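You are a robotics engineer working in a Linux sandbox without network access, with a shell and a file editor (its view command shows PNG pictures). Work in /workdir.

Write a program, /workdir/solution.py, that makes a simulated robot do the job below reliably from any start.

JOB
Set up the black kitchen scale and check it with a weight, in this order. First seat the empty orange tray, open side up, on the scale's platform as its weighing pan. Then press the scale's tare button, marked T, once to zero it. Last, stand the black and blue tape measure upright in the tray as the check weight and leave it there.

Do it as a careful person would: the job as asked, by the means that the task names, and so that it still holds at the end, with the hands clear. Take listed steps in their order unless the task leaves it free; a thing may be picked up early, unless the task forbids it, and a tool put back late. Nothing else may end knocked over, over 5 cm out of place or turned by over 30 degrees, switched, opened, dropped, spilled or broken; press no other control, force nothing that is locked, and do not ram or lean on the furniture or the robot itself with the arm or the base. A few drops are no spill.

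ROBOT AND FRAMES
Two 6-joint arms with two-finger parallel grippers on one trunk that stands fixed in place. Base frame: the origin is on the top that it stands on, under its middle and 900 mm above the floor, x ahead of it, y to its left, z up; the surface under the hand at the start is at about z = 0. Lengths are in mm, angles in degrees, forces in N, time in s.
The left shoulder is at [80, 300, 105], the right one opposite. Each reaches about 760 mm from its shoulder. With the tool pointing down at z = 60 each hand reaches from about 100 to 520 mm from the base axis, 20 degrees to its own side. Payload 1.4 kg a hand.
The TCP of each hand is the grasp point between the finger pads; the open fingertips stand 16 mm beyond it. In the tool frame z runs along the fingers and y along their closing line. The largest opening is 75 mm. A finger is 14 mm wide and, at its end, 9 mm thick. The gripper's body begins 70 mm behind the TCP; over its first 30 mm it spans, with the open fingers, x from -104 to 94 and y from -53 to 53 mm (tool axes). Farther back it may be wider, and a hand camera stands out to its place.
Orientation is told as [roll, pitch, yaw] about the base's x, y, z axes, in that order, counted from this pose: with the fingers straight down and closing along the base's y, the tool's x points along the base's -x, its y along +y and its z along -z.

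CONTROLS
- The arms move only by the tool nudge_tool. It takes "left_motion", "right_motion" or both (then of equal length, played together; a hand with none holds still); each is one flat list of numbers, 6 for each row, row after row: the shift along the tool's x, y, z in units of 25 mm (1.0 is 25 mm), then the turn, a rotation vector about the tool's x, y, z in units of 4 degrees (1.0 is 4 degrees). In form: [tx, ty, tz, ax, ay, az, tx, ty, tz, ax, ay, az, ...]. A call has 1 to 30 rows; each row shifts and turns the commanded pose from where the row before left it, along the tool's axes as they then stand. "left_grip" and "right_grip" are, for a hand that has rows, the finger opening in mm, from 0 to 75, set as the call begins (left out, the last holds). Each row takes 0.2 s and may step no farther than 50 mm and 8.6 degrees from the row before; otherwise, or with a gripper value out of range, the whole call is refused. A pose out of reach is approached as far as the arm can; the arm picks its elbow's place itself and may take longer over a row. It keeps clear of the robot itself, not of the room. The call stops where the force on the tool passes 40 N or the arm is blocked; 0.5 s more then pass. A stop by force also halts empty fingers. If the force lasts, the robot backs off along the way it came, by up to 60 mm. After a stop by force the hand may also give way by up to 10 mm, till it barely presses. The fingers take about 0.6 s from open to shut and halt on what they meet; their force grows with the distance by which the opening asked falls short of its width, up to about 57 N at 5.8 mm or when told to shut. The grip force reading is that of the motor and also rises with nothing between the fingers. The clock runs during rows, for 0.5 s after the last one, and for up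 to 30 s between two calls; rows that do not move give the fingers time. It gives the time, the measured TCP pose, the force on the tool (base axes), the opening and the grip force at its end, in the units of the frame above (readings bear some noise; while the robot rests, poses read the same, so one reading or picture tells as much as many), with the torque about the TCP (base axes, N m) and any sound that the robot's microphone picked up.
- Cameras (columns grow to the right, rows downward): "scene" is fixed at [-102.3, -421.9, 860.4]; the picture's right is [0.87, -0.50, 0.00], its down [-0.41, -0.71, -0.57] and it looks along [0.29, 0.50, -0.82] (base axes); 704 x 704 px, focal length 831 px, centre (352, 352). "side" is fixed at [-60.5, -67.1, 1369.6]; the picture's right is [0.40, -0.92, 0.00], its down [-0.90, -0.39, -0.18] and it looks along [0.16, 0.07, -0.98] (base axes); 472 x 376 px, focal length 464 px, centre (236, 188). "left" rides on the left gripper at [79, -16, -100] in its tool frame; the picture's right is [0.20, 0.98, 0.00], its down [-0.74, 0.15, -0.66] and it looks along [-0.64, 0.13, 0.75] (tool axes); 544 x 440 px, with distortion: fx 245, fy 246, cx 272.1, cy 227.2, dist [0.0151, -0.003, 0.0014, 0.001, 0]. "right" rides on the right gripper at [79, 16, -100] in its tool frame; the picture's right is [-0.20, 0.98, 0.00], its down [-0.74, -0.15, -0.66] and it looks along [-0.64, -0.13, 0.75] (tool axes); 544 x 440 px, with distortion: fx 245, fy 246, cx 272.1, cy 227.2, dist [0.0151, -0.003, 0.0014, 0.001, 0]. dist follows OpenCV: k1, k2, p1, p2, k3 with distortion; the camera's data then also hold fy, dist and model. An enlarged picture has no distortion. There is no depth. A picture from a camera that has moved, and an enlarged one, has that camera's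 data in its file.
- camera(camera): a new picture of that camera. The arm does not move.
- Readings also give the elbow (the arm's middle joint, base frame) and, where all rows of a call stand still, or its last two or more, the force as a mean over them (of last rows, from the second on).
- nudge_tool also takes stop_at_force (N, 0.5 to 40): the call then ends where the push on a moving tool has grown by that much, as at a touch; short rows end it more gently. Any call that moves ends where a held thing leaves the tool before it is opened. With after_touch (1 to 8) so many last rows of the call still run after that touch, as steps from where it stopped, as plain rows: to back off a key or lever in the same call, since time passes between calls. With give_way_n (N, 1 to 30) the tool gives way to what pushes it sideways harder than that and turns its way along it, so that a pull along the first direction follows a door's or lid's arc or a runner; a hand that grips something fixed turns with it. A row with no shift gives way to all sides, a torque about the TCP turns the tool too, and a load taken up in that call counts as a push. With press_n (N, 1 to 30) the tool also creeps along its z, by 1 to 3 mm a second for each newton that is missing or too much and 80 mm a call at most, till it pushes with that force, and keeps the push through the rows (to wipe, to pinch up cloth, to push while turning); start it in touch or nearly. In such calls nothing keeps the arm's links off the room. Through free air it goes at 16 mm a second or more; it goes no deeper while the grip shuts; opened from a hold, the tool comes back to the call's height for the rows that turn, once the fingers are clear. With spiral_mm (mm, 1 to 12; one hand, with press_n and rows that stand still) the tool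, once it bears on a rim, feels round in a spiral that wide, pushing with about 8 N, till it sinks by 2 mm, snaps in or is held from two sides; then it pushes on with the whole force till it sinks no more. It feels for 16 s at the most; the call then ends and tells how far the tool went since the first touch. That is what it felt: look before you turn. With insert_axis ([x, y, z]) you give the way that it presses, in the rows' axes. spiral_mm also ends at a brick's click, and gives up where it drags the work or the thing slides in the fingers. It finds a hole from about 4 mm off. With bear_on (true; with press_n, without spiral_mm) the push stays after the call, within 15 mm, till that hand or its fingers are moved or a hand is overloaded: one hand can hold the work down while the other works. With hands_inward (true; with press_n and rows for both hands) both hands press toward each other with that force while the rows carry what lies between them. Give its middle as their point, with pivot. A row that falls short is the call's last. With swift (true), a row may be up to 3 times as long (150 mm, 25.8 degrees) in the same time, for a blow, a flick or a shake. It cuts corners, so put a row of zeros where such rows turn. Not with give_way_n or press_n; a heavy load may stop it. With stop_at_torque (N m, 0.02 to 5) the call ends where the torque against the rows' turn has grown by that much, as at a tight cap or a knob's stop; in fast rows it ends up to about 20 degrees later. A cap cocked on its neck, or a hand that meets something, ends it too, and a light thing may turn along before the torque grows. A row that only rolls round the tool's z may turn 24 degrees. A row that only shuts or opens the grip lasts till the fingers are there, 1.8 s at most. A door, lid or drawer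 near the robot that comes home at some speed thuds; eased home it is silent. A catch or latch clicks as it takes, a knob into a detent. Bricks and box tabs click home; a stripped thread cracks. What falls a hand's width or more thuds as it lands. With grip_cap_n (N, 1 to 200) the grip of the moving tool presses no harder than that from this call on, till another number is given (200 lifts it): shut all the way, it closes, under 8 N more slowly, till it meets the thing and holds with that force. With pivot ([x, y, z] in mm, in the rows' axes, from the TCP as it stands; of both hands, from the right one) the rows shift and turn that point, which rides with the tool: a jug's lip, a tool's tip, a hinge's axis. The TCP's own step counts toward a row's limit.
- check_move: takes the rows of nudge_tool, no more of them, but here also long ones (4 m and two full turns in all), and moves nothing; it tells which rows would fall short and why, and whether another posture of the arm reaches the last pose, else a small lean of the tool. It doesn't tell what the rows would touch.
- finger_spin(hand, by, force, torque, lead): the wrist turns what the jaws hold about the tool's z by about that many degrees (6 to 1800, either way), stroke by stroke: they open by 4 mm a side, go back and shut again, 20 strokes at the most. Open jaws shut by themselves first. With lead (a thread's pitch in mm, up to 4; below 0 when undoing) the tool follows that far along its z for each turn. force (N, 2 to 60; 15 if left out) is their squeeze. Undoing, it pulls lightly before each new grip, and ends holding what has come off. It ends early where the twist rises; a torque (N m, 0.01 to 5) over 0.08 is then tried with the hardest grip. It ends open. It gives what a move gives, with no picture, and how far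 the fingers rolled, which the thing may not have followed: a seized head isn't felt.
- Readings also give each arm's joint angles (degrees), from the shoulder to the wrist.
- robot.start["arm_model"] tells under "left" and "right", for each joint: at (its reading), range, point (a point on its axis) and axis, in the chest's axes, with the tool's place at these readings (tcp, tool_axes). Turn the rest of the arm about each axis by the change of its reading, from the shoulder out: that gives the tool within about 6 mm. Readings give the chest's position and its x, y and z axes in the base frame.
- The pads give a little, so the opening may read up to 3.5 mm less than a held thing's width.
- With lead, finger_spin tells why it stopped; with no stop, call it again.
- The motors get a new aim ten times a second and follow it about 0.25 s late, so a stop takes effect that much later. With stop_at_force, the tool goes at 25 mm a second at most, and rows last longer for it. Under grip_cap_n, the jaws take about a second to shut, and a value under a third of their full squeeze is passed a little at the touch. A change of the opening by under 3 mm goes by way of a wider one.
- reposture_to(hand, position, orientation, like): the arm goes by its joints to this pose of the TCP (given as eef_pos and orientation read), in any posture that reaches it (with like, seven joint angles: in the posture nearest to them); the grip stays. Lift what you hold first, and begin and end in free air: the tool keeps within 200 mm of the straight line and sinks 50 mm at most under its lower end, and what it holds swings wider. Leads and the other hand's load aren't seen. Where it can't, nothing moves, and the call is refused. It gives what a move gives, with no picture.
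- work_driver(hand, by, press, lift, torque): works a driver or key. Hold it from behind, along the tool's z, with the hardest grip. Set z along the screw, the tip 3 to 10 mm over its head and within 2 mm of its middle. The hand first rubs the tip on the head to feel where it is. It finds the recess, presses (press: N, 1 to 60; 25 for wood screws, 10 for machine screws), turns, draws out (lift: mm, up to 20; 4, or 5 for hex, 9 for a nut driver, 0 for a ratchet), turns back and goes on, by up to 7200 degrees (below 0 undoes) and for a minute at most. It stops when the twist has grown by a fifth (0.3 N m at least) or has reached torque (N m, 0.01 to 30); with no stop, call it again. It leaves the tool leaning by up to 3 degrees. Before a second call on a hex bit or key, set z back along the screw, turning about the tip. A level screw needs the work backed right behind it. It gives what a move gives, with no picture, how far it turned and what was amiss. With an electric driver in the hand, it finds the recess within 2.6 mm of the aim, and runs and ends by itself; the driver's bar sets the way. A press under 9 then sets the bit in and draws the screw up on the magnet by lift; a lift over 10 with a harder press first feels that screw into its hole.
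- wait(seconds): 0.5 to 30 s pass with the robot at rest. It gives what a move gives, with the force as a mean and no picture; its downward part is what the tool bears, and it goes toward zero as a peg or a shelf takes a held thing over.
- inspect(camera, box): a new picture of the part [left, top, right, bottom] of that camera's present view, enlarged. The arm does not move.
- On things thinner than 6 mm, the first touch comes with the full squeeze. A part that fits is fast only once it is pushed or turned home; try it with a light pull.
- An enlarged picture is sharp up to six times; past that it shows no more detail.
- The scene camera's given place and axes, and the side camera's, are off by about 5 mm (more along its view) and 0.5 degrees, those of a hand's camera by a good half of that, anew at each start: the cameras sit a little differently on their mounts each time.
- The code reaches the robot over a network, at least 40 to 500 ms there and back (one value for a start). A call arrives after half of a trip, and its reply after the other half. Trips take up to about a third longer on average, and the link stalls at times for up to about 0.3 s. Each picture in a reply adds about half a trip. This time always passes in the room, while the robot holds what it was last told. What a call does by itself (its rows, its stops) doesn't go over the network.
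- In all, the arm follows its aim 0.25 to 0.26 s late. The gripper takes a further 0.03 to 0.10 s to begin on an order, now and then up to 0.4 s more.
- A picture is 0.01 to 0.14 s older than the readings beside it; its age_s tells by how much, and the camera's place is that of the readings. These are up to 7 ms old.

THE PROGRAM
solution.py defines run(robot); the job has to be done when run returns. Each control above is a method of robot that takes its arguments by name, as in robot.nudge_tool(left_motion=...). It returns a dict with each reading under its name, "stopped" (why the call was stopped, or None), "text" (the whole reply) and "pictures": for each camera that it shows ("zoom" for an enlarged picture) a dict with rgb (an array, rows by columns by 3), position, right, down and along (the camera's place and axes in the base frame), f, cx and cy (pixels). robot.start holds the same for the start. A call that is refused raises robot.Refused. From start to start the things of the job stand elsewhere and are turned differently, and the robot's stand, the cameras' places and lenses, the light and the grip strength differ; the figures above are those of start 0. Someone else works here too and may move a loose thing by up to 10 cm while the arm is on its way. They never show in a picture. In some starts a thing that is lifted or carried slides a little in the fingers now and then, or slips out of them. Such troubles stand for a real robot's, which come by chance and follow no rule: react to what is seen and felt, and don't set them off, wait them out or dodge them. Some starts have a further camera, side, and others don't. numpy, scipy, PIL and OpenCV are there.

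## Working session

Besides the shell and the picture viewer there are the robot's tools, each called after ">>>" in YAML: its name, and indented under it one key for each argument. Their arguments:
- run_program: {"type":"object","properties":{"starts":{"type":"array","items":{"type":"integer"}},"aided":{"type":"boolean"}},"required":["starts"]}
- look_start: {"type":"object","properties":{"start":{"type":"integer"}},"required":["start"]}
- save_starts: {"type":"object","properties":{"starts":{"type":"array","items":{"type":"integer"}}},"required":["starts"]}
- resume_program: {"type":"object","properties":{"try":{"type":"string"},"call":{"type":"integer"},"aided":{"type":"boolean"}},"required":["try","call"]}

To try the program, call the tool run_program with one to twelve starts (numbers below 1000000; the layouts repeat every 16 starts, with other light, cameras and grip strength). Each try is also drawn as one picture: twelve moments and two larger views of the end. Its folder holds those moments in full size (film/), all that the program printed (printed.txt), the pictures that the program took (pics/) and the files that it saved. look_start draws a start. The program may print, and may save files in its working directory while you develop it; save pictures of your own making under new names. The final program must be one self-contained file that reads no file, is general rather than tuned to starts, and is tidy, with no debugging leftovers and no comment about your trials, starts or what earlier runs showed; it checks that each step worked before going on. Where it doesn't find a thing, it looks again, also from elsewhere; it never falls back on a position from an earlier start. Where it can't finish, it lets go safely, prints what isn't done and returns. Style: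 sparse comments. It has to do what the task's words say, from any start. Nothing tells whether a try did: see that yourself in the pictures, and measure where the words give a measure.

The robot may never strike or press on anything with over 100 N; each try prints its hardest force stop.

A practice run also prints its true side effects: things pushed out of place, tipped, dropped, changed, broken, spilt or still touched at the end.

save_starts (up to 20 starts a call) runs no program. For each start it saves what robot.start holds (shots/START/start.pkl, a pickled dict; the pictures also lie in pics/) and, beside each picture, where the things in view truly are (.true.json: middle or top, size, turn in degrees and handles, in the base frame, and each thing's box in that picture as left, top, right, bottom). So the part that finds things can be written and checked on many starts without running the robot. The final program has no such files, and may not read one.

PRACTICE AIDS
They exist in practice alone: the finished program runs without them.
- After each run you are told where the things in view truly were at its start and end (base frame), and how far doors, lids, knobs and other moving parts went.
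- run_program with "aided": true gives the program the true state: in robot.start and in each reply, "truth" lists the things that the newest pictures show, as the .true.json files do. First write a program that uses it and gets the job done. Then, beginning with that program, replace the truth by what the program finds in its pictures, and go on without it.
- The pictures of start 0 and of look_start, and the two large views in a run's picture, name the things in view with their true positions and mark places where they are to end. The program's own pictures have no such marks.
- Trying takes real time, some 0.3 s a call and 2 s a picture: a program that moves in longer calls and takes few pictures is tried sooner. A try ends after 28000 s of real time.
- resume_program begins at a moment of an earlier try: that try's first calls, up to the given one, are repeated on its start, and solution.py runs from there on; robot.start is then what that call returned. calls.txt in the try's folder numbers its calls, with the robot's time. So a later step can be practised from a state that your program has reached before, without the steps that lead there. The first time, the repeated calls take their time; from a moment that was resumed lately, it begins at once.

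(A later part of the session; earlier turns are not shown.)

```bash
cd /workdir; cat dev/p4_job.py
```

```text
# ---------------------------------------------------------------- finding the things

class Failure(Exception):
    """The job cannot be finished."""


NEIGHBOURS = (JAR, GLUE_STICK)
ROUGH, CLOSE, UNKNOWN, ASKEW = (9, 9, 0.5, 0.4, 0.4, 1.2), (4, 4, 0.5, 0.4, 0.4, 2), (25, 25, 0.5, 0.4, 0.4, 15), (25, 25, 10, 10, 10, 15)


def body(model):
    return [Piece(np.vstack([part.points for part in model.parts]), 0.0)]


def outline(model):
    s = model.solid
    corners = block((-s.length / 2, s.length / 2), (-s.width / 2, s.width / 2), (0,))[[0, 1, 3, 2, 0]]
    ring = np.vstack([strut(a, b, 18) for a, b in zip(corners, corners[1:])])
    return [Piece(np.vstack([ring, ring + (0, 0, s.height)]), 0.0)]


class Cell:
    """The robot with its cameras, and what it knows of the bench."""

    def __init__(self, robot):
        self.robot, self.readings = robot, robot.start
        self.arms = [Arm(self, side) for side in SIDES]
        self.cameras = [name for name in ('scene', 'side') if name in robot.start['pictures']]
        self.poses, self.spreads, self.vacated = {}, {}, {}

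    def call(self, control, **arguments):
        try:
            reply = getattr(self.robot, control)(**arguments)
        except self.robot.Refused as refusal:
            raise Setback(f'{control} was refused: {refusal}') from None
        if 'time_s' in reply:
            self.readings = reply
        return reply

    def fixed_view(self, camera, box=None, tone=None):
        if box is None:
            picture = self.call('camera', camera=camera)['pictures'][camera]
        else:
            picture = self.call('inspect', camera=camera, box=box)['pictures']['zoom']
        return View(picture, tone).behind(MAST + [p for arm in self.arms for p in arm.pieces(arm.joints)], 4)

    def among_others(self, view, model):
        others = {SCALE: (TRAY, TAPE, JAR), TRAY: (TAPE, JAR), TAPE: (JAR,)}.get(model, ())
        poses = {**self.poses, **{arm.held: arm.pose @ inv(arm.hold) for arm in self.arms if arm.held}}
        return view.behind([p for m in others if m in poses for p in moved(poses[m], body(m))], 3)

    def resting(self, model, spot, stance):
        """The thing in that stance on whatever lies under the spot."""
        height = 0.0
        for base, top in {TRAY: [(SCALE, SCALE.solid.height)], TAPE: [(SCALE, SCALE.solid.height), (TRAY, TRAY_FLOOR)]}.get(model, ()):
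            if base in self.poses:
                x, y, _ = carry(inv(self.poses[base]), (spot[0], spot[1], 0))
                if abs(x) < base.solid.length / 2 and abs(y) < base.solid.width / 2:
                    height += top
        return shift(spot[0], spot[1], height) @ stance

    def levelled(self, model, pose):
        stance = max(model.stances, key=lambda s: s[2, :3] @ pose[2, :3])
        flat = pose @ inv(stance)
        return self.resting(model, place(flat), turn('z', heading(flat)) @ stance)

    def candidates(self, view, model, spots, reach):
        found = [match(view, model, self.resting(model, spot, stance), reach, range(0, model.symmetry, 12))
                 for spot in spots for stance in model.stances]
        return [self.levelled(model, pose) for score, pose in sorted(found, key=lambda f: -f[0])[:3] if score > 0.25]

    def spot(self, camera, view, model):
        """Look for a thing in a fixed camera's picture, and make sure of it in an enlarged one."""
        for pose in self.candidates(self.among_others(view, model), model, likely_spots(view, model), 45):
            box = view.box(carry(pose, model.middle), model.radius + 45)
            if box:
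                close = self.among_others(self.fixed_view(camera, box, view.tone), model)
                score, pose = match(close, model, pose, 15, range(0, model.symmetry, 6))
                found = fit_fixed(close, model, pose)
                note('fixed', camera, model, score, found, close)
                if score > 0.55 and convincing(model, found):
                    self.poses[model], self.spreads[model] = found.pose, ROUGH
                    return True
        return False

    def survey(self, models):
        """Find things with the fixed cameras; gives those that they don't show."""
        missing = list(models)
        for camera in self.cameras:
            if missing:
                view = self.fixed_view(camera)
                missing = [model for model in missing if not self.spot(camera, view, model)]
        return missing

    def accept(self, arm, view, model, found, flat):
        if flat and model not in NEIGHBOURS:
            arm.learn(view, found)
        self.poses[model], self.spreads[model] = found.pose, CLOSE

    def track(self, arm, view, model):
        """Measure a thing in a hand's picture near where it was last seen."""
        close, known = self.among_others(view, model), self.levelled(model, self.poses[model])
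        start = match(close, model, known, 60, range(-12, 13, 4) if model.symmetry > 1 else [0])[1]
        found = max((arm.measure(close, model, known, self.spreads[model], s) for s in (known, start)), key=strength)
        if found.surprise > 25:
            found = arm.measure(close, model, self.levelled(model, found.pose), UNKNOWN, found.pose)
        note('hand', arm.side, model, found.surprise, found, close)
        if convincing(model, found, apart(found.pose, known)[0] < 25) and found.surprise < 25:
            self.accept(arm, view, model, found, True)
            return True
        return False

    def search(self, arm, view, model, spots, reach):
        """Look for a thing in a hand's picture in any stance, also resting askew on something."""
        close = self.among_others(view, model)
        starts = self.candidates(close, model, spots, reach)
        for spread in (UNKNOWN, ASKEW):
            fits = [arm.measure(close, model, start, spread, start) for start in starts]
            for found in sorted(fits, key=lambda f: -strength(f)):
                note('search', arm.side, model, found.surprise, found, close)
                if convincing(model, found) and found.surprise < 25:
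                    self.accept(arm, view, model, found, spread is UNKNOWN)
                    return True
        return False

    def look(self, arm, *models):
        view = arm.view()
        for model in models:
            if not self.track(arm, view, model) and not self.search(arm, view, model, [place(self.poses[model])], 120):
                del self.poses[model]
                raise Setback(f'the {model.name} is not where it was')
        for neighbour in NEIGHBOURS:
            if neighbour not in self.poses:
                self.search(arm, view, neighbour, likely_spots(view, neighbour, 2), 45)
            elif math.dist(place(self.poses[neighbour]), place(arm.pose)) < 260:
                self.track(arm, view, neighbour)
        return view

    def find(self, *models):
        """Locate whatever is not known: from the fixed cameras, then with the arms out of the way, then from the hands."""
        missing = self.survey(m for m in models if m not in self.poses)
        free = [arm for arm in self.arms if not arm.held]
        if missing and any([arm.park() for arm in free]):
            missing = self.survey(missing)
        for arm, azimuth in itertools.product(free, (0, -50, -90, 50, 110)):
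            if set(missing) - set(NEIGHBOURS):
                arm.travel(arm.tucked(azimuth * SIDES[arm.side]))
                view = arm.view()
                missing = [m for m in missing if not self.search(arm, view, m, likely_spots(view, m), 45)]
        for model in set(missing) - set(NEIGHBOURS):
            raise Setback(f'the {model.name} was not found')


# ---------------------------------------------------------------- planning

# hold is the tool's pose in the thing's frame; seat is the thing's pose in that of base, or on the bench if that is None.
Plan = namedtuple('Plan', 'score arm hold gap base seat')
CARRY_HEIGHT = 60.0


def holds(model):
    """Ways to grip a thing, as (tool pose in its frame, opening, cost)."""
    if model is TRAY:
        spots = [(turn('z', yaw) @ shift(0, out, 30), 32.0, cost) for yaw, out, cost in ((0, 53, 0), (180, 53, 0), (90, 73.5, 15), (270, 73.5, 15))]
    else:
        spots = [(shift(z=42), 68.0, 0), (shift(z=52), 54.0, 8)]
    return [(spot @ pointing(yaw, tilt), gap, cost + 0.1 * abs(tilt))
            for spot, gap, cost in spots for yaw in (0, 180) for tilt in range(-10, 40, 5)]


def seats(model):
    """Where a thing is to end, as (base, pose in its frame, cost)."""
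    if model is TRAY:
        return [(SCALE, PLATFORM @ turn('z', yaw), 0 if yaw % 180 else 4) for yaw in range(0, 360, 90)]
    return [(TRAY, shift(z=TRAY_FLOOR) @ turn('z', yaw), 0) for yaw in range(0, 360, 15)]


def lifted(model, pose):
    return shift(z=max(CARRY_HEIGHT - carry(pose, body(model)[0].points)[:, 2].min(), 15)) @ pose


def ease(arm, room, T, gap, backs=(90, 70, 50)):
    """Clearance at a working pose and on the way back from it along the fingers, and the pose at the end of that way."""
    q = arm.solve(T, 4)
    for back in backs if q is not None else ():
        hover = T @ shift(z=-back)
        up = arm.solve(hover, 4)
        if up is not None:
            return min(ROOMY, room.clearance(q, gap, True), room.clearance(up, gap, True)) - 0.1 * (backs[0] - back), hover
    return -math.inf, None


def carry_path(arm, model, hold, start, end, spare=0.0):
    """The lowest way with enough room from one pose of a held thing to another."""
    room, load = Room(arm, arm.cell.poses, model), moved(inv(hold), outline(model))
    a, b = place(start @ hold), place(end @ hold)
    across = np.cross(b - a, (0, 0, 1)) / max(math.dist(a[:2], b[:2]), 1)
    best = 0.0, None
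    for up, aside in itertools.product((0, 25, 55), (0, 40, -40, 80, -80)):
        bend = aside * across + (0, 0, up)
        path = arm.glide(start @ hold, end @ hold, 22, (a + 0.25 * (b - a) + bend, a + 0.75 * (b - a) + bend), spare)
        if path:
            margin = min(ROOMY, *(room.clearance(q, 30, load=load) for q in path[:-1] or path)) - 0.08 * up - 0.03 * abs(aside)
            best = max(best, (margin, path), key=lambda b: b[0])
    return best[1]


def plans(cell, model, pose, goals):
    found = []
    for arm in cell.arms:
        room = Room(arm, cell.poses, model)
        for hold, gap, cost in holds(model):
            pick = ease(arm, room, pose @ hold, gap)[0]
            for base, seat, price in goals if pick > 0 else ():
                put = ease(arm, room, cell.poses.get(base, UPRIGHT) @ seat @ hold, gap, (60, 50))[0]
                if put > 0:
                    found.append(Plan(min(pick, put) + 0.3 * (pick + put) - cost - price, arm, hold, gap, base, seat))
    return sorted(found, key=lambda plan: -plan.score)


def choose(cell, model):
    pose = cell.poses[model]
    for plan in plans(cell, model, pose, seats(model))[:12]:
        if carry_path(plan.arm, model, plan.hold, lifted(model, pose), lifted(model, cell.poses[plan.base] @ plan.seat), 6):
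            note('plan', plan.arm.side, model, plan.score, plan, None)
            return plan
    raise Setback(f'no way found to move the {model.name}')


def viewpoint(arm, model):
    poses = arm.cell.poses
    room, middle = Room(arm, poses), shift(*carry(poses[model], model.middle))
    best = 0.0, None
    for yaw, tilt in itertools.product(range(-180, 180, 15), range(0, 40, 5)):
        q = arm.solve(middle @ pointing(yaw, tilt) @ shift(0.25 * model.radius, 0, -130), 4)
        if q is not None:
            askew = abs((yaw - heading(poses[model]) + 180) % 360 - 180) if model is SCALE else abs(q[5])
            best = max(best, (min(room.clearance(q, OPEN), 40) + 10 - 0.2 * tilt - 0.1 * askew, q), key=lambda b: b[0])
    return best[1]


# ---------------------------------------------------------------- the job

def pick(cell, model):
    """Grip and lift a thing, planning anew whenever it turns out to lie elsewhere."""
    for _ in range(5):
        plan, planned = choose(cell, model), cell.poses[model]
        arm, back = plan.arm, shift(z=place(plan.hold)[2] - model.solid.height - 26)
        def in_place():
            cell.look(arm, model)
            d, t = apart(planned, cell.poses[model])
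            return d < 25 and t < 8
        arm.travel(arm.solve(ease(arm, Room(arm, cell.poses, model), planned @ plan.hold, plan.gap)[1]), plan.gap)
        if not in_place():
            continue
        arm.go(cell.poses[model] @ plan.hold @ back)
        if in_place():
            break
        arm.go(arm.pose @ shift(z=-40))
    else:
        raise Setback(f'the {model.name} does not stay in place')
    grasp = cell.poses[model] @ plan.hold
    arm.settle(grasp @ back)
    arm.go(grasp, 6, stop_at_force=14)
    arm.grip(0)
    note('gripped', arm.gap, place(inv(cell.poses[model]) @ arm.pose))
    if arm.gap < LEAST_GAP[model]:
        raise Setback(f'the fingers missed the {model.name}')
    cell.vacated[model] = pose = cell.poses.pop(model)
    arm.held, arm.hold = model, inv(pose) @ arm.pose
    arm.go(lifted(model, pose) @ arm.hold, 12)
    return plan


def check_hold(arm):
    """Measure how the thing sits in the fingers."""
    view, model = arm.view(), arm.held
    starts = [arm.pose @ turn('y', angle) @ inv(arm.hold) for angle in (0, -15, 15)]
    found = max((fit_fixed(view, model, start, (8, 8, 8, 8, 8, 8)) for start in starts), key=strength)
    hold = inv(found.pose) @ arm.pose
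    note('held', arm.side, model, f'{place(hold) - place(arm.hold)} {rotvec(arm.hold, hold)}', found, view)
    if model is TRAY and convincing(model, found, True):
        arm.hold = hold
    return view


def put(cell, plan):
    arm, model = plan.arm, plan.arm.held
    check_hold(arm)
    goal = cell.poses[plan.base] @ plan.seat
    arm.follow(carry_path(arm, model, arm.hold, arm.pose @ inv(arm.hold), lifted(model, goal)), chunk=7)
    if not cell.track(arm, check_hold(arm), plan.base):
        del cell.poses[plan.base]
        raise Setback(f'the {plan.base.name} is not where it was')
    goal = cell.poses[plan.base] @ plan.seat
    arm.settle(shift(z=15) @ goal @ arm.hold)
    height = place(arm.pose @ inv(arm.hold))[2] - place(goal)[2]
    touched = arm.sink(height + 6, 7)
    note('set down', touched, place(arm.pose @ inv(arm.hold)) - place(goal), arm.reading('contact_force'))
    cell.poses[model], cell.spreads[model], arm.held = arm.pose @ inv(arm.hold), CLOSE, None
    arm.grip(plan.gap)
    arm.go(arm.pose @ shift(z=-50), 12)


def recover(cell):
    for arm in cell.arms:
        if arm.held and arm.gap < LEAST_GAP[arm.held]:
            arm.held = None
        if not arm.held and place(arm.pose)[2] < 110:
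            arm.nudge([arm.upward(10)] * 5, max(arm.gap, 32))
    for model in (SCALE, TRAY, TAPE):
        cell.poses.pop(model, None)


def inspect_scale(cell, arm, *models):
    arm.travel(viewpoint(arm, SCALE), OPEN)
    return cell.look(arm, SCALE, *models)


def offset_on(cell, model, base):
    pose = inv(cell.poses[base]) @ cell.poses[model]
    return pose if base is TRAY else inv(PLATFORM) @ pose


def tray_seated(cell):
    pose = offset_on(cell, TRAY, SCALE)
    return math.hypot(*place(pose)) < 9 and lean(pose) < 4 and abs((heading(pose) + 45) % 90 - 45) < 8


def tape_standing(cell):
    pose = offset_on(cell, TAPE, TRAY)
    x, y, _ = np.abs(carry(pose, outline(TAPE)[0].points)).max(0)
    return lean(pose) < 10 and x < TRAY.solid.length / 2 - 5 and y < TRAY.solid.width / 2 - 5


def scale_arm(cell):
    return min(cell.arms, key=lambda arm: math.dist(foot(arm.side), place(cell.poses[SCALE])))


def seat_tray(cell):
    cell.find(JAR, GLUE_STICK, SCALE, TRAY, TAPE)
    inspect_scale(cell, scale_arm(cell))
    put(cell, pick(cell, TRAY))
    inspect_scale(cell, scale_arm(cell), TRAY)
    note('tray', place(offset_on(cell, TRAY, SCALE)), heading(offset_on(cell, TRAY, SCALE)))
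    if not tray_seated(cell):
        raise Setback('the tray is not seated on the platform')


def digits_shown(cell, arm):
    view = inspect_scale(cell, arm, TRAY)
    digits = read_display(arm.view(view.box(carry(cell.poses[SCALE], DISPLAY.mean(0)), 50), view.tone), cell.poses[SCALE])
    note('digits', digits)
    return digits


def tare(cell):
    cell.find(SCALE, TRAY, TAPE)
    arm = scale_arm(cell)
    if digits_shown(cell, arm) == 1:
        return
    room, best = Room(arm, cell.poses, SCALE), (0.0, None)
    for yaw, tilt in itertools.product(range(-180, 180, 15), range(0, 30, 5)):
        press = BUTTON @ pointing(yaw, tilt) @ shift(-min(tilt, 5), 0, -FINGERTIP)
        score = ease(arm, room, cell.poses[SCALE] @ press, 0, (70, 50))[0] - 0.3 * tilt - 0.12 * abs(yaw)
        best = max(best, (score, press), key=lambda b: b[0])
    press = best[1]
    arm.travel(arm.solve(cell.poses[SCALE] @ press @ shift(z=-50)), 0)
    cell.look(arm, SCALE)
    arm.go(shift(z=12) @ cell.poses[SCALE] @ press)
    cell.look(arm, SCALE)
    arm.settle(shift(z=12) @ cell.poses[SCALE] @ press)
    note('above', place(inv(cell.poses[SCALE] @ press) @ arm.pose))
    stopped = arm.nudge([arm.upward(-2.5)] * 10 + [arm.upward(10)] * 3, stop_at_force=8, after_touch=3)
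    note('pressed', stopped, place(arm.pose))
    arm.go(cell.poses[SCALE] @ press @ shift(z=-50))
    if digits_shown(cell, arm) != 1:
        raise Setback('the scale does not show zero')


def stand_tape(cell):
    cell.find(SCALE, TRAY, TAPE)
    put(cell, pick(cell, TAPE))
    inspect_scale(cell, scale_arm(cell), TRAY, TAPE)
    note('tape', place(offset_on(cell, TAPE, TRAY)), lean(offset_on(cell, TAPE, TRAY)))
    if not tape_standing(cell):
        raise Setback('the tape measure does not stand in the tray')


def run(robot):
    cell = Cell(robot)
    for arm in cell.arms:
        arm.follow(arm.swing([arm.joints, arm.tucked(arm.joints[0]), arm.parking]), chunk=25)
    for step in (seat_tray, tare, stand_tape):
        for attempt in range(3):
            try:
                step(cell)
                break
            except Setback as setback:
                note('SETBACK', str(setback))
                print(step.__name__, setback)
                if any(arm.held and arm.gap > LEAST_GAP[arm.held] for arm in cell.arms):
                    return
                recover(cell)
        else:
            return
    for arm in cell.arms:
        arm.park()
```

```bash
cd /workdir; cat dev/p3_motion.py
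```

```text
# ---------------------------------------------------------------- the arms

class Setback(Exception):
    """A step went wrong; the job looks again and goes on from what it finds."""


TUCKED = (-12.0, 95.0, 85.0)
CLUTTER = 42.0
ROOMY = 25.0
OPEN = 75.0
LEAST_GAP = {TRAY: 1.0, TAPE: 20.0}


class Room:
    """What one arm has to keep clear of."""

    def __init__(self, arm, poses, without=None):
        self.side = arm.side
        self.solids = [(solid, UPRIGHT) for solid in MAST_FOOT] + [(m.solid, pose) for m, pose in poses.items() if m is not without]
        self.balls = spheres(MAST_POLE + arm.other.pieces(arm.other.parking))
        stops = [place(poses[m])[:2] for m in (TAPE, TRAY, SCALE) if m in poses] + [place(p)[:2] for p in arm.cell.vacated.values()]
        self.track = np.vstack([strut(a, b, 30) for a in stops for b in stops]) if stops else np.zeros((1, 2))

    def margin(self, pieces):
        points, radii = spheres(pieces)
        nearest = (cdist(points, self.balls[0]) - self.balls[1]).min(1)
        for solid, pose in self.solids:
            nearest = np.minimum(nearest, distance(solid, pose, points))
        return (nearest - radii).min()

    def headroom(self, pieces):
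        """Margin over clutter, which is taken to be low near the things of the job and taller away from them."""
        points, radii = spheres(pieces)
        away = cdist(points[:, :2], self.track).min(1) + radii / 2
        return (points[:, 2] - radii - CLUTTER - np.clip(1.3 * (away - 120), 0, 100)).min()

    def clearance(self, q, gap, working=False, load=()):
        """Least margin round the arm; working fingers may go down among the clutter."""
        tool, arm = forward(self.side, q), link_pieces(self.side, q)
        fingers = moved(tool, finger_pieces(gap) + list(load))
        body = moved(tool, palm_pieces(self.side, gap) + camera_pieces(self.side))
        (hand, thick), (own, wide) = spheres(fingers + body), spheres(arm[:2])
        return min(self.margin(fingers + body + arm[1:]), self.headroom(body if working else body + fingers) + 10,
                   (cdist(hand, own) - wide - thick[:, None]).min())


class Arm:
    """One arm. Its readings are off by joint offsets, which are learnt from what its camera sees."""

    def __init__(self, cell, side):
        self.cell, self.side = cell, side
        self.offsets = np.zeros(9)
        self.cov = np.diag([1.0, 1, 1, 2, 3, 3, 2, 2, 2]) ** 2
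        self.held, self.hold = None, None
        self.parking = self.tucked(55.0 * SIDES[side])

    @property
    def other(self):
        return next(arm for arm in self.cell.arms if arm is not self)

    def reading(self, name):
        return self.cell.readings[f'{self.side}_{name}']

    @property
    def gap(self):
        return self.reading('finger_gap')

    @property
    def joints_read(self):
        a, s = self.reading('joint angles'), SIDES[self.side]
        return np.array([-s * a[0], a[1], a[3], a[4], s * (a[5] - 90), s * a[6]])

    @property
    def joints(self):
        return self.joints_read + self.offsets[:6]

    @property
    def pose(self):
        return forward(self.side, self.joints)

    def pieces(self, q):
        hand = finger_pieces(self.gap) + palm_pieces(self.side, self.gap) + camera_pieces(self.side)
        return moved(forward(self.side, q), hand) + link_pieces(self.side, q)

    def solve(self, T, spare=0.0):
        """Joint angles for a pose, or None if any comes within spare of its limit."""
        q = inverse(self.side, T, 511 - 2.5 * spare)
        if q is not None and np.all((JOINT_LOW + spare < q - self.offsets[:6]) & (q - self.offsets[:6] < JOINT_HIGH - spare)):
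            return q

    def swing(self, stops):
        """A path that runs evenly through the joints from stop to stop."""
        path = []
        for a, b in zip(stops, stops[1:]):
            poses = [forward(self.side, q) for q in np.linspace(a, b, 7)]
            steps = 6 * max(max(d / 40, t / 7.5) for d, t in map(apart, poses, poses[1:]))
            path += list(np.linspace(a, b, 2 + int(steps))[1:])
        return path

    def glide(self, start, end, step, via=(), spare=0.0):
        """A path along straight lines that turns the tool the way round that its wrist allows, or None."""
        a, b = inverse(self.side, start, 516), self.solve(end, spare)
        if a is None or b is None:
            return None
        yaw = (b - a)[[0, 5]].sum()
        rest = turn('z', -yaw) @ end
        corners = np.array([place(start), *via, place(end)])
        along = np.r_[0, np.cumsum(np.linalg.norm(np.diff(corners, axis=0), axis=1) + 1e-6)]
        path = []
        for s in np.linspace(0, 1, 2 + int(max(along[-1] / step, max(abs(yaw), apart(start, end)[1]) * 4 / step)))[1:]:
            T = turn('z', s * yaw) @ blend(start, rest, s)
            T[:3, 3] = [np.interp(s * along[-1], along, c) for c in corners.T]
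            path.append(self.solve(T, min(spare - 1, 2)))
        return None if any(q is None for q in path) else path

    def rows(self, path):
        poses = [forward(self.side, q) for q in [self.joints_read] + [q - self.offsets[:6] for q in path]]
        rows = []
        for a, b in zip(poses, poses[1:]):
            d, t = apart(a, b)
            stops = [blend(a, b, s) for s in np.linspace(0, 1, 2 + int(max(d / 48, t / 8.3)))]
            rows += [np.r_[place(inv(p) @ n) / 25, rotvec(p, n) / 4] for p, n in zip(stops, stops[1:])]
        return rows

    def nudge(self, rows, gap=None, **options):
        if gap is not None:
            options[f'{self.side}_grip'] = float(gap)
        stopped = self.cell.call('nudge_tool', **{f'{self.side}_motion': [float(v) for v in np.ravel(rows)]}, **options)['stopped']
        if self.held and self.gap < LEAST_GAP[self.held]:
            raise Setback(f'the {self.held.name} slipped out of the fingers')
        return stopped

    def follow(self, path, gap=None, chunk=12, **options):
        if path is None:
            raise Setback(f'the {self.side} hand cannot get there')
        for part in np.array_split(np.array(path), math.ceil(len(path) / chunk)):
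            stopped = self.nudge(self.rows(part)[:30], gap, **options)
            gap = None
            if stopped:
                raise Setback(f'the {self.side} arm was stopped: {stopped}')
        if apart(self.pose, forward(self.side, path[-1]))[0] > 30:
            raise Setback(f'the {self.side} hand fell short')

    def go(self, T, step=20.0, gap=None, **options):
        self.follow(self.glide(self.pose, T, step), gap, **options)

    def settle(self, T, within=2.0):
        for _ in range(2):
            if max(apart(self.pose, T)) > within:
                self.go(T, 10)

    def upward(self, height):
        """The row that moves the tool straight up."""
        return np.r_[self.pose[2, :3] * height / 25, 0, 0, 0]

    def sink(self, depth, force):
        """Go straight down until something bears the tool; tells whether it did."""
        rows = math.ceil(depth / 3)
        return bool(self.nudge([self.upward(-depth / rows)] * min(rows, 30), stop_at_force=force))

    def grip(self, gap):
        self.nudge(np.zeros((4, 6)), gap)

    @staticmethod
    def tucked(azimuth, roll=0.0):
        return np.array([azimuth, *TUCKED, 0.0, roll])

    def travel(self, goal, gap=None):
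        """Move the empty hand to the joint angles goal by the shortest of a few ways that leaves enough room."""
        if goal is None:
            raise Setback(f'the {self.side} hand cannot get there')
        if goal is not self.parking:
            self.other.park()
        here, room, wide = self.joints, Room(self, self.cell.poses), max(self.gap, gap or 0)
        middle = (here + goal) / 2
        ends, high = (self.tucked(here[0], here[5]), self.tucked(goal[0], goal[5])), self.tucked(middle[0], middle[5])
        ways = [[], [(middle + high) / 2], [high], [(here + ends[0]) / 2, (goal + ends[1]) / 2], ends,
                [ends[0], self.tucked(here[0]), self.tucked(goal[0]), ends[1]]]
        paths = [self.swing([here, *way, goal]) for way in ways]
        enough = min(ROOMY + 10, room.clearance(here, wide) - 2, room.clearance(goal, wide) - 2)
        margins = [min(enough, *(room.clearance(q, wide) for q in path)) for path in paths]
        if max(margins) < min(enough, 5):
            raise Setback(f'no free way for the {self.side} arm')
        self.follow(paths[int(np.argmax(margins))], gap)

    def park(self):
        """Get out of the way; tells whether that took a move."""
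        away = np.abs(self.joints - self.parking).max() > 12
        if away:
            self.travel(self.parking)
        return away

    def view(self, box=None, tone=None):
        """A picture of the hand's camera, placed where the camera is believed to be."""
        if box is None:
            picture = self.cell.call('camera', camera=self.side)['pictures'][self.side]
        else:
            picture = self.cell.call('inspect', camera=self.side, box=box)['pictures']['zoom']
        view = View(picture, tone)
        view.mount = inv(forward(self.side, self.joints_read)) @ view.pose
        view.pose = self.camera(view, self.offsets)
        own = self.pieces(self.joints)
        return view.behind(own[:4], 4).behind(own[7:9] + self.other.pieces(self.other.joints) + MAST, 8)

    def camera(self, view, offsets):
        return forward(self.side, self.joints_read + offsets[:6]) @ shift(*offsets[6:]) @ view.mount

    def measure(self, view, model, pose, spread, start):
        """Fit a thing that is expected at pose, together with the arm's offsets and their scatter."""
        def poses(x):
            return displaced(model, pose, x), self.camera(view, self.offsets + x[6:15]) @ shift(*x[15:18]) @ twist(x[18:])
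        cov = block_diag(np.diag(spread) ** 2, self.cov, np.diag([1.2] * 3 + [0.5] * 3) ** 2)
        return fit(view, model, poses, cov, displacement(model, pose, start))

    def learn(self, view, found):
        self.offsets = self.offsets + found.x[6:15]
        self.cov = found.cov[6:15, 6:15] + np.diag([0.15] * 6 + [0] * 3) ** 2
        view.pose = self.camera(view, self.offsets)
```

```bash
cd /workdir; cat dev/p1_geom.py
```

```text
"""Seat the tray on the kitchen scale, tare it, and stand the tape measure in the tray.

Lengths are in mm and angles in degrees; a pose is a 4x4 matrix in the base frame.
"""
import copy
import itertools
import math
from collections import namedtuple

import cv2
import numpy as np
from scipy import ndimage
from scipy.linalg import block_diag
from scipy.spatial.distance import cdist
from scipy.spatial.transform import Rotation

# ---------------------------------------------------------------- geometry


def turn(axis, angle):
    i, j = {'x': (1, 2), 'y': (2, 0), 'z': (0, 1)}[axis]
    c, s = math.cos(math.radians(angle)), math.sin(math.radians(angle))
    T = np.eye(4)
    T[i, i], T[i, j], T[j, i], T[j, j] = c, -s, s, c
    return T


def shift(x=0.0, y=0.0, z=0.0):
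    T = np.eye(4)
    T[:3, 3] = x, y, z
    return T


def twist(rotvec):
    T = np.eye(4)
    T[:3, :3] = cv2.Rodrigues(np.radians(np.asarray(rotvec, float)))[0]
    return T


def inv(T):
    out = np.eye(4)
    out[:3, :3] = T[:3, :3].T
    out[:3, 3] = -T[:3, :3].T @ T[:3, 3]
    return out


def carry(T, points):
    return np.asarray(points, float) @ T[:3, :3].T + T[:3, 3]


def place(T):
    return T[:3, 3]


def heading(T):
    return math.degrees(math.atan2(T[1, 0], T[0, 0]))


def lean(T):
    return math.degrees(math.acos(np.clip(T[2, 2], -1, 1)))


def rotvec(A, B):
    return Rotation.from_matrix(A[:3, :3].T @ B[:3, :3]).as_rotvec(degrees=True)


def apart(A, B):
    return np.linalg.norm(place(A) - place(B)), np.linalg.norm(rotvec(A, B))


def blend(A, B, s):
    T = A @ twist(rotvec(A, B) * s)
    T[:3, 3] = place(A) + (place(B) - place(A)) * s
    return T


def block(xs, ys, zs):
    return np.array(list(itertools.product(xs, ys, zs)), float)


def slab(length, width, radius, zs):
    """Corner points of a rounded rectangle at the heights zs."""
    return np.array([(sx * (length / 2 - radius + radius * math.cos(a)), sy * (width / 2 - radius + radius * math.sin(a)), z)
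                     for sx in (-1, 1) for sy in (-1, 1) for a in np.linspace(0, math.pi / 2, 6) for z in zs])


def wheel(x, z, radius, ys):
    return np.array([(x + radius * math.cos(a), y, z + radius * math.sin(a))
                     for a in np.arange(0, 2 * math.pi, math.pi / 12) for y in ys])


def strut(a, b, spacing=14.0):
    return np.linspace(a, b, 2 + int(math.dist(a, b) / spacing))


# ---------------------------------------------------------------- the robot

DOWN = np.diag([-1.0, 1.0, -1.0, 1.0])
SIDES = {'left': 1, 'right': -1}
UPPER_ARM, FOREARM, WRIST = 264.0, (245.0, 0.0, 60.0), 74.0
TOOL = shift(44.0, 0.0, 166.3)
JOINT_LOW = np.array([-148.0, -88.0, 2.0, -88.0, -88.0, -118.0])
JOINT_HIGH = np.array([148.0, 118.0, 175.0, 88.0, 88.0, 118.0])
FINGERTIP = 16.0


def pointing(yaw, tilt):
    """Tool turned by yaw, its fingers swung forward by tilt from straight down."""
    return turn('z', yaw) @ turn('y', -tilt) @ DOWN


def foot(side):
    return np.array([60.0, 300.0 * SIDES[side], 0.0])


def links(side, q):
    """Frames of the shoulder, elbow, wrist pitch joint, wrist centre and tool."""
    shoulder = shift(*foot(side)) @ turn('z', q[0]) @ shift(20, 0, 105) @ turn('y', q[1])
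    elbow = shoulder @ shift(z=UPPER_ARM) @ turn('y', q[2] - 90)
    pitch = elbow @ shift(*FOREARM) @ turn('y', q[3] - 90)
    wrist = pitch @ shift(z=-WRIST)
    return shoulder, elbow, pitch, wrist, wrist @ turn('x', q[4]) @ turn('z', q[5]) @ DOWN @ TOOL


def forward(side, q):
    return links(side, q)[-1]


def inverse(side, T, stretch=508.0):
    """Joint angles for a tool pose, or None if the wrist would be farther out than stretch."""
    x, y, z = place(T @ inv(TOOL)) - foot(side)
    azimuth = math.degrees(math.atan2(y, x))
    R = turn('z', -azimuth) @ T @ DOWN
    pitch = math.atan2(R[0, 2], R[2, 2])
    r, h = math.hypot(x, y) - 20 + WRIST * math.sin(pitch), z - 105 + WRIST * math.cos(pitch)
    d, fore = math.hypot(r, h), math.hypot(*FOREARM)
    if not 60 < d < stretch:
        return None
    lift = math.atan2(r, h) - math.acos((UPPER_ARM ** 2 + d * d - fore ** 2) / (2 * UPPER_ARM * d))
    bend = math.pi + math.atan2(FOREARM[2], FOREARM[0]) - math.acos((UPPER_ARM ** 2 + fore ** 2 - d * d) / (2 * UPPER_ARM * fore))
    rest = lift, bend, pitch + math.pi - lift - bend, -math.asin(np.clip(R[1, 2], -1, 1)), math.atan2(R[1, 0], R[1, 1])
    return np.array([azimuth, *np.degrees(rest)])


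# A piece is the convex hull of its points, grown by its radius.
Piece = namedtuple('Piece', 'points radius')


def finger_pieces(gap):
    pieces = []
    for s in (-1, 1):
        inner, tip, root = s * gap / 2, s * (gap / 2 + 6), s * (gap / 2 + 24)
        edges = [((7, tip, 16), (7, root, -62)), ((-7, tip, 16), (-55, root, -52)),
                 ((7, inner, 16), (7, inner, -62)), ((-7, inner, 16), (-52, inner, -40))]
        pieces.append(Piece(np.vstack([strut(a, b) for a, b in edges]), 0.0))
    return pieces


def palm_pieces(side, gap):
    s = -SIDES[side]
    return [Piece(block((-104, -78, -52), (s * (gap / 2 - 20), s * (gap / 2 + 24)), (-54, -72)), 0.0),
            Piece(block((-96, -72, -48, -24, 2), (-50, -25, 0, 25, 50), (-70, -95)), 0.0),
            Piece(strut((-44, 0, -115), (-44, 0, -180)), 31.0)]


def camera_pieces(side):
    y = -16 * SIDES[side]
    return [Piece(np.array([[82.0, y, -103.0]]), 19.0), Piece(strut((70, y, -108), (0, y, -128)), 8.0)]


def link_pieces(side, q):
    shoulder, elbow, pitch, wrist, _ = links(side, q)
    return [Piece(strut(foot(side) + (0, 0, 30), place(shoulder), 30), 46.0),
            Piece(strut(place(shoulder), place(elbow), 30), 40.0),
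            Piece(carry(elbow, strut((0, 0, 0), (40, 0, 55), 30)), 50.0),
            Piece(carry(elbow, strut((40, 0, 60), FOREARM, 30)), 38.0),
            Piece(np.vstack([strut(place(pitch), place(wrist), 30), carry(wrist, strut((30, 0, 0), (70, 0, 0), 30))]), 40.0)]


def moved(T, pieces):
    return [Piece(carry(T, p.points), p.radius) for p in pieces]


def spheres(pieces):
    return np.vstack([p.points for p in pieces]), np.concatenate([np.full(len(p.points), p.radius) for p in pieces])


# A solid is an upright box with rounded edges; with a wall it is a hollow one.
Solid = namedtuple('Solid', 'length width radius height wall')


def distance(solid, pose, points):
    x, y, z = carry(inv(pose), points).T
    a, b = np.abs(x) - solid.length / 2 + solid.radius, np.abs(y) - solid.width / 2 + solid.radius
    level = np.hypot(np.maximum(a, 0), np.maximum(b, 0)) + np.minimum(np.maximum(a, b), 0) - solid.radius
    if solid.wall:
        level = np.abs(level + solid.wall / 2) - solid.wall / 2
    upright = np.abs(z - solid.height / 2) - solid.height / 2
    return np.hypot(np.maximum(level, 0), np.maximum(upright, 0)) + np.minimum(np.maximum(level, upright), 0)


def post(radius, height):
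    return Solid(2 * radius, 2 * radius, radius, height, 0)


MAST_FOOT = [post(51, 40), post(44, 56), post(34, 96)]
MAST_POLE = [Piece(strut((3, 0, 95), (-140, 0, 510), 20), 21.0), Piece(strut((-140, 0, 510), (-150, 0, 620), 20), 24.0)]
MAST = MAST_POLE + [Piece(slab(s.length, s.width, s.radius, (0, s.height)), 0.0) for s in MAST_FOOT]
```

```bash
cd /workdir; cat dev/p2_vision.py
```

```text
# ---------------------------------------------------------------- the things

# A part is convex and of one colour; facing is None for a main body, else the way its face looks.
Part = namedtuple('Part', 'points colour facing weight')
UPRIGHT = np.eye(4)


class Model(namedtuple('Model', 'name parts solid stances middle radius symmetry grain')):
    __hash__, __eq__ = object.__hash__, object.__eq__


TRAY_FLOOR = 3.0
TRAY = Model('tray', [Part(slab(149.6, 108.4, 11, (1.5, 29.7)), 'orange', None, 1.0)],
             Solid(150, 110, 10, 30, 3), [UPRIGHT], np.array([0, 0, 15.0]), 93.0, 180, 3.0)

PLATFORM = shift(18, 0, 18)
BUTTON = shift(-86, -55, 21)
DISPLAY = block((-98.2, -73.8), (-30.2, 30.2), (18,))
UNIT_WIDTH, DIGIT_WIDTH = 17.5, 12.0
SCALE = Model('scale', [Part(slab(220, 170, 20, (12, 18)), 'dark', None, 1.0), Part(DISPLAY, 'pale', (0, 0, 1), 0.6)],
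              Solid(220, 170, 18, 18, 0), [UPRIGHT], np.array([0, 0, 18.0]), 139.0, 360, 3.0)

TAPE_PROFILE = [(32, 0), (35, 3), (35, 27), (33, 39), (30, 47.5), (25, 55), (18.5, 60), (11, 63.2), (3, 64.6)]
TAPE = Model('tape measure',
             [Part(np.array([(s * x, y, z) for x, z in TAPE_PROFILE for s in (-1, 1) for y in (-15.5, 15.5)]), 'dark', None, 1.0),
              Part(carry(shift(20.5, 0, 59) @ turn('y', 42), slab(18, 16, 6, (0, 4.5))), 'blue', (0.67, 0, 0.74), 0.4),
              Part(wheel(-1, 31, 27, (-15.5, -18.5)), 'blue', (0, -1, 0), 0.3),
              Part(wheel(-1, 31, 27, (15.5, 18.5)), 'blue', (0, 1, 0), 0.3),
              Part(block((-21, 19), (-18.5,), (18, 43)), None, (0, -1, 0), 0.0),
              Part(block((-12, 10), (18.5, 20), (7, 54)), None, (0, 1, 0), 0.0)],
             Solid(71, 37, 3, 66, 0), [UPRIGHT, shift(0, 32, 17) @ turn('x', 90), shift(0, -32, 17) @ turn('x', -90)],
             np.array([0, 0, 32.0]), 50.0, 360, 1.5)

# Tall things on the bench that the hands have to pass.
GLUE_STICK = Model('glue stick', [Part(slab(25, 25, 12.5, (10, 92)), 'purple', None, 1.0)],
                   post(14, 93), [UPRIGHT], np.array([0, 0, 50.0]), 30.0, 1, 2.0)
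JAR = Model('jar', [Part(slab(56, 56, 28, (86, 102)), 'orange', None, 1.0)],
            post(33, 103), [UPRIGHT], np.array([0, 0, 95.0]), 35.0, 1, 2.0)


# ---------------------------------------------------------------- pictures

BARE_BENCH = block(np.arange(-60, 160, 10), np.arange(-600, 600, 10), (0,))
WOOD_OVER_GRIPPER = np.array([0.145, -0.31, 0.95])


def ramp(x, low, high):
    return np.clip((x - low) / (high - low), 0, 1)


def hull(uv):
    return cv2.convexHull(uv.astype(np.float32), returnPoints=False).ravel()


def fill(image, uv, value, grow=0.0):
    outline = np.round(np.clip(uv[hull(uv)] - 0.5, -3e4, 3e4) * 8).astype(np.int32)
    cv2.fillConvexPoly(image, outline, value, cv2.LINE_8, 3)
    if grow >= 0.5:
        cv2.polylines(image, [np.vstack([outline, outline[:1]])], False, value, min(int(2 * grow + 1), 500), cv2.LINE_8, 3)


class View:
    """An undistorted picture with its camera, its colour maps and what the robot hides in it."""

    def __init__(self, picture, tone=None):
        self.f, self.centre = picture['f'], np.array([picture['cx'], picture['cy']])
        self.pose = np.eye(4)
        self.pose[:3] = np.stack([picture[k] for k in ('right', 'down', 'along', 'position')], 1)
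        self.pose[:3, :3] = Rotation.from_matrix(self.pose[:3, :3]).as_matrix()
        rgb = np.ascontiguousarray(picture['rgb'])
        self.size = np.array(rgb.shape[1::-1])
        self.depth = np.full(rgb.shape[:2], 1e5, np.float32)
        if 'dist' in picture:
            ideal = np.array([[self.f, 0, self.centre[0] - 0.5], [0, self.f, self.centre[1] - 0.5], [0, 0, 1]])
            real = ideal.copy()
            real[1, 1] = picture.get('fy', self.f)
            lens = real, np.asarray(picture['dist'], float), None, ideal
            self.depth[cv2.undistort(np.full(rgb.shape[:2], 255, np.uint8), *lens) < 255] = 0
            rgb = cv2.undistort(rgb, *lens)
        self.rgb = rgb
        r, g, b = np.moveaxis(np.log(cv2.GaussianBlur(rgb.astype(np.float32), (0, 0), 0.7) + 2), 2, 0)
        logs = np.stack([r - g, b - g, g], 2)
        self.tone = self.wood_tone(logs, 'dist' in picture) if tone is None else tone
        red, blue, light = np.moveaxis(logs - self.tone.astype(np.float32), 2, 0)
        dark = ramp(2.5 * np.minimum(blue, 0.6) - light, 0.65, 1.15) * ramp(red, 0.3, 0.15)
        self.maps = {
            'orange': ramp(red - blue, 0.25, 0.5) * ramp(red, 0.08, 0.2) * ramp(blue, 0.1, 0.0),
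            'dark': dark,
            'blue': ramp(blue - red, 0.6, 0.95) * ramp(red, -0.1, -0.2) * ramp(light, -1.5, -1.2),
            'pale': ramp(light, -0.75, -0.3) * ramp(blue - red, 0.15, 0.3) * ramp(blue, 0.5, 0.4),
            'purple': ramp(blue, 0.6, 0.8) * ramp(red, 0.05, 0.15)}

    def wood_tone(self, logs, on_hand):
        """Log colour of the bench top, against which all colours are judged."""
        if not on_hand:
            uv = self.project(BARE_BENCH)[0].astype(int)
            pixels = logs[tuple(uv[((uv >= 0) & (uv < self.size)).all(1)].T[::-1])]
            yellow = pixels[:, 0] - pixels[:, 1]
            return np.median(pixels[yellow > np.percentile(yellow, 75) - 0.15], 0)
        tone = np.median(logs[385:435, 200:350].reshape(-1, 3), 0) + WOOD_OVER_GRIPPER
        pixels = logs[::3, ::3].reshape(-1, 3)
        for _ in range(3):
            near = pixels[(np.abs(pixels - tone) < (0.08, 0.11, 0.6)).all(1)]
            if len(near) > 0.04 * len(pixels):
                tone = np.median(near, 0)
        return tone

    def project(self, points, pose=None):
        local = carry(inv(self.pose if pose is None else pose), points)
        depth = np.maximum(local[..., 2], 5.0)
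        return self.centre + self.f * local[..., :2] / depth[..., None], depth

    def behind(self, pieces, margin):
        """The same view with these pieces standing in it."""
        view = copy.copy(self)
        view.depth = self.depth.copy()
        for points, radius in pieces:
            uv, depth = self.project(points)
            ahead = depth > radius + 20
            if ahead.any():
                cover = np.zeros(self.depth.shape, np.uint8)
                fill(cover, uv[ahead], 1, (radius + margin) * self.f / np.median(depth[ahead]))
                view.depth[cover > 0] = np.minimum(view.depth[cover > 0], np.median(depth[ahead]))
        return view

    def box(self, point, radius):
        """The part of the picture round a point, or None if that lies outside."""
        uv, depth = self.project(point)
        reach = radius * self.f / depth
        low, high = np.clip([uv - reach, uv + reach], 0, self.size).astype(int)
        return [*map(int, low), *map(int, high)] if np.all(high - low > max(reach, 16)) else None

    def sample(self, image, uv):
        uv = (uv - 0.5).astype(np.float32)
        return cv2.remap(image, uv[..., 0], uv[..., 1], cv2.INTER_LINEAR)

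    def visible(self, uv, depth, colour):
        """Where a colour can be judged: not behind the robot, nor, if it is dark like the robot, in front of it."""
        uv = (uv - 0.5).astype(np.float32)
        free = cv2.remap(self.depth, uv[..., 0], uv[..., 1], cv2.INTER_NEAREST)
        return (free > (1e4 if colour == 'dark' else depth)) & (depth > 5)

    def overhead(self, corner, cells, grain, height, colours):
        """Each colour's map and visibility, resampled on a level grid whose columns run along x."""
        x, y = np.meshgrid(*(corner[k] + (np.arange(cells[k]) + 0.5) * grain for k in (0, 1)))
        uv, depth = self.project(np.stack([x, y, np.full_like(x, height)], -1))
        seen = {colour: self.visible(uv, depth - 30, colour).astype(np.float32) for colour in colours}
        return {colour: self.sample(self.maps[colour], uv) * seen[colour] for colour in colours}, seen


def front_to_back(model, pose, eye):
    toward = carry(inv(pose), eye)
    def layer(part):
        return 0 if part.facing is None else np.sign(np.dot(part.facing, toward - part.points.mean(0)))
    return sorted((p for p in model.parts if p.colour or layer(p) > 0), key=lambda p: (-layer(p), p.colour is not None))


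def stencil(model, pose, eye, half):
    """How the thing should look on the level grid through its middle: (colour, sign, weight, mask) terms."""
    middle = carry(pose, model.middle)
    labels = np.zeros((2 * half, 2 * half), np.uint8)
    parts = front_to_back(model, pose, eye)[::-1]
    for index, part in enumerate(parts, 1):
        rays = carry(pose, part.points) - eye
        flat = eye[:2] + rays[:, :2] * ((middle[2] - eye[2]) / np.minimum(rays[:, 2:], -5))
        fill(labels, (flat - middle[:2]) / model.grain + half, index)
    halo = cv2.dilate(labels, np.ones((9, 9), np.uint8)).astype(bool) & (labels == 0)
    terms = [(model.parts[0].colour, -1, 1.0, halo)]
    for index, part in enumerate(parts, 1):
        mask = labels == index
        if part.colour:
            terms.append((part.colour, 1, part.weight * min(mask.sum() / 60, 1), mask))
        if part.facing is None and len(parts) > 1:
            terms.append((model.parts[1].colour, -1, 0.5, mask))
    return terms


def colours_of(model):
    return {part.colour for part in model.parts if part.colour}


def match(view, model, pose, reach, yaws):
    """Best (score, pose) of the thing, slid by up to reach and turned about the vertical by one of yaws."""
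    eye, middle, best = place(view.pose), carry(pose, model.middle), (-1.0, pose)
    slant = min(math.dist(middle, eye) / max(eye[2] - middle[2], 1), 4)
    half, slack = int((model.radius + model.middle[2] * slant) / model.grain) + 5, int(reach / model.grain)
    maps, seen = view.overhead(middle[:2] - (half + slack) * model.grain, (2 * (half + slack),) * 2, model.grain, middle[2],
                               colours_of(model))
    for yaw in yaws:
        turned = displaced(model, pose, (0, 0, 0, 0, 0, yaw))
        total, weights = 0.0, 0.0
        for colour, sign, weight, mask in stencil(model, turned, eye, half):
            if weight > 0 and mask.any():
                mask = (mask / mask.sum()).astype(np.float32)
                share = cv2.matchTemplate(seen[colour], mask, cv2.TM_CCORR)
                total += sign * weight * (2 * cv2.matchTemplate(maps[colour], mask, cv2.TM_CCORR) - share) / np.maximum(share, 0.4)
                weights += weight
        row, col = np.unravel_index(np.argmax(total), total.shape)
        if total[row, col] / weights > best[0]:
            best = total[row, col] / weights, shift((col - slack) * model.grain, (row - slack) * model.grain) @ turned
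    return best


def likely_spots(view, model, count=4):
    """Places on the bench where the colours of the thing gather."""
    grain, corner = 4.0, np.array([-160.0, -880.0])
    maps, seen = view.overhead(corner, (230, 440), grain, model.middle[2], colours_of(model))
    def mean(colour, width):
        size = (int(width / grain),) * 2
        return cv2.blur(maps[colour], size) / np.maximum(cv2.blur(seen[colour], size), 0.4)
    colour = model.parts[0].colour
    score = mean(colour, model.radius) - 0.6 * mean(colour, 2.6 * model.radius)
    if model is TAPE:
        score = (mean('dark', 70) - 0.6 * mean('dark', 140) - 0.5 * mean('blue', 70)) * ramp(mean('blue', 60), 0.005, 0.03)
    spots = []
    while len(spots) < count and score.max() > 0.06:
        row, col = np.unravel_index(np.argmax(score), score.shape)
        spots.append(corner + (col + 0.5, row + 0.5) * np.array(grain))
        cv2.circle(score, (int(col), int(row)), int((model.radius + 20) / grain), 0, -1)
    return spots


def edges(view, model, pose, camera, search):
    """Points of the thing's outlines, their normals in the picture, the edges found along these, and their clearness."""
    found, nearer = [], []
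    for part in front_to_back(model, pose, place(camera)):
        uv, depth = view.project(carry(pose, part.points), camera)
        ring = hull(uv)
        outline, solid = uv[ring], part.points[ring]
        steps = np.roll(outline, -1, 0) - outline
        lengths = np.linalg.norm(steps, axis=1) + 1e-9
        if part.colour:
            pixel = view.f / np.median(depth)
            marks = np.linspace(0, lengths.sum(), int(np.clip(lengths.sum() / pixel / (1.3 * model.grain), 8, 200)), endpoint=False)
            k = np.searchsorted(np.cumsum(lengths), marks, 'right')
            t = (marks - np.cumsum(lengths)[k] + lengths[k]) / lengths[k]
            near, far = depth[ring][k], np.roll(depth[ring], -1)[k]
            points = solid[k] + (t * near / (t * near + (1 - t) * far))[:, None] * (np.roll(solid, -1, 0) - solid)[k]
            at, depth = view.project(carry(pose, points), camera)
            normals = steps[k][:, ::-1] * (1, -1) / lengths[k][:, None]
            normals *= np.sign(((at - outline.mean(0)) * normals).sum(1))[:, None]
            free = np.array([all(cv2.pointPolygonTest(o, tuple(p), True) < -pixel for o in nearer) for p in at])
            step = np.maximum(0.5 * view.f / depth, 0.5)
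            span = max(int(search * pixel / np.median(step)), 3)
            line = at[:, None] + np.arange(-span - 4, span + 5)[None, :, None] * (step[:, None] * normals)[:, None]
            seen = view.visible(line, depth[:, None] + 10, part.colour)
            drop = ndimage.correlate1d(view.sample(view.maps[part.colour], line), np.array([1, 2, 2, 3, 0, -3, -2, -2, -1]) / 8, 1)
            drop = (drop * ndimage.minimum_filter1d(seen, 9, 1))[:, 4:-4]
            offsets = np.arange(-span, span + 1)
            peak = np.argmax(drop * (1 - 0.3 * (offsets / span) ** 2), 1)
            around = np.clip(drop - 0.6 * drop[np.arange(len(at)), peak][:, None], 0, None) * (np.abs(offsets - offsets[peak][:, None]) <= 3)
            offset = (around * offsets).sum(1) / np.maximum(around.sum(1), 1e-6)
            clear = ramp(drop[np.arange(len(at)), peak], 0.2, 0.5)
            keep = free & (seen[:, span:span + 9].all(1) | (clear > 0))
            main = np.full(len(at), part.facing is None)
            found.append([a[keep] for a in (points, normals, at + (offset * step)[:, None] * normals, clear, main)])
        nearer.append(outline.astype(np.float32))
    return [np.concatenate(a) for a in zip(*found)]


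# Support is the share of the visible outlines that edges confirm; length and marks are those of the body and of its details.
Fit = namedtuple('Fit', 'pose camera x cov support length marks surprise')


def fit(view, model, poses, cov, start=(), searches=(14, 9, 5, 3, 2)):
    """Fit outlines to edges. poses(x) gives the poses of the thing and the camera; x has mean zero and covariance cov."""
    x, prior = np.r_[start, np.zeros(len(cov) - len(start))], np.linalg.inv(cov)
    for search in np.repeat(searches, 2):
        points, normals, targets, clear, main = edges(view, model, *poses(x), search)
        if len(points) < 8:
            return Fit(*poses(x), x, cov, 0.0, 0.0, 0.0, 0.0)
        def misses(x):
            pose, camera = poses(x)
            uv, depth = view.project(carry(pose, points), camera)
            return ((uv - targets) * normals).sum(1) * depth / view.f
        miss = misses(x)
        slopes = np.stack([(misses(x + 0.01 * e) - miss) / 0.01 for e in np.eye(len(x))], 1)
        weight = clear / (1 + (miss / (0.5 * search)) ** 2) / 2.5 ** 2
        hessian = prior + slopes.T @ (weight[:, None] * slopes)
        x = x - np.linalg.solve(hessian, prior @ x + slopes.T @ (weight * miss))
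    good = clear * (np.abs(misses(x)) < 2.0)
    lengths = 1.3 * model.grain * good[main].sum(), 1.3 * model.grain * good[~main].sum()
    return Fit(*poses(x), x, np.linalg.inv(hessian), good.mean(), *lengths, x @ prior @ x)


def displaced(model, pose, x):
    """The pose shifted by x[:3] and turned about its middle by x[3:], along the base's axes."""
    middle = carry(pose, model.middle)
    return shift(*(middle + x[:3])) @ twist(x[3:6]) @ shift(*-middle) @ pose


def displacement(model, a, b):
    return np.r_[carry(b, model.middle) - carry(a, model.middle), a[:3, :3] @ rotvec(a, b)]


def fit_fixed(view, model, pose, spread=(20, 20, 0.3, 0.3, 0.3, 20)):
    return fit(view, model, lambda x: (displaced(model, pose, x), view.pose), np.diag(spread) ** 2)


def strength(found):
    return found.support * (found.length + found.marks)


def convincing(model, found, known=False):
    """Whether a fit shows the thing; where it wasn't expected, its details must show too."""
    return (found.support > 0.6 and found.length + found.marks > (1.1 if known else 2.4) * model.radius
            and (known or len(model.parts) == 1 or found.marks > 20))


def read_display(view, scale):
    """The number of digits that the scale shows, or None if they can't be made out."""
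    along, up = np.meshgrid(np.arange(27.5, -27.5, -0.2), np.arange(10.8, -10.8, -0.2))
    uv, depth = view.project(carry(scale, DISPLAY.mean(0) + np.stack([up, along, 0 * up], -1)))
    if not view.visible(uv, depth, 'pale').all():
        return None
    green = cv2.GaussianBlur(view.sample(view.rgb[..., 1].astype(np.float32), uv), (0, 0), 1.0)
    ink = 1 - green / np.maximum(cv2.morphologyEx(green, cv2.MORPH_CLOSE, np.ones((23, 23))), 1)
    _, _, boxes, _ = cv2.connectedComponentsWithStats((ink > max(0.45 * np.percentile(ink, 97), 0.12)).astype(np.uint8))
    signs = [(left, left + width) for left, _, width, height, _ in boxes[1:] * 0.2 if height > 6 and width > 2]
    if len(signs) < 2 or abs(np.min(signs) + np.max(signs) - 55) > 8:
        return None
    return max(1, round((np.ptp(signs) - UNIT_WIDTH) / DIGIT_WIDTH))
```

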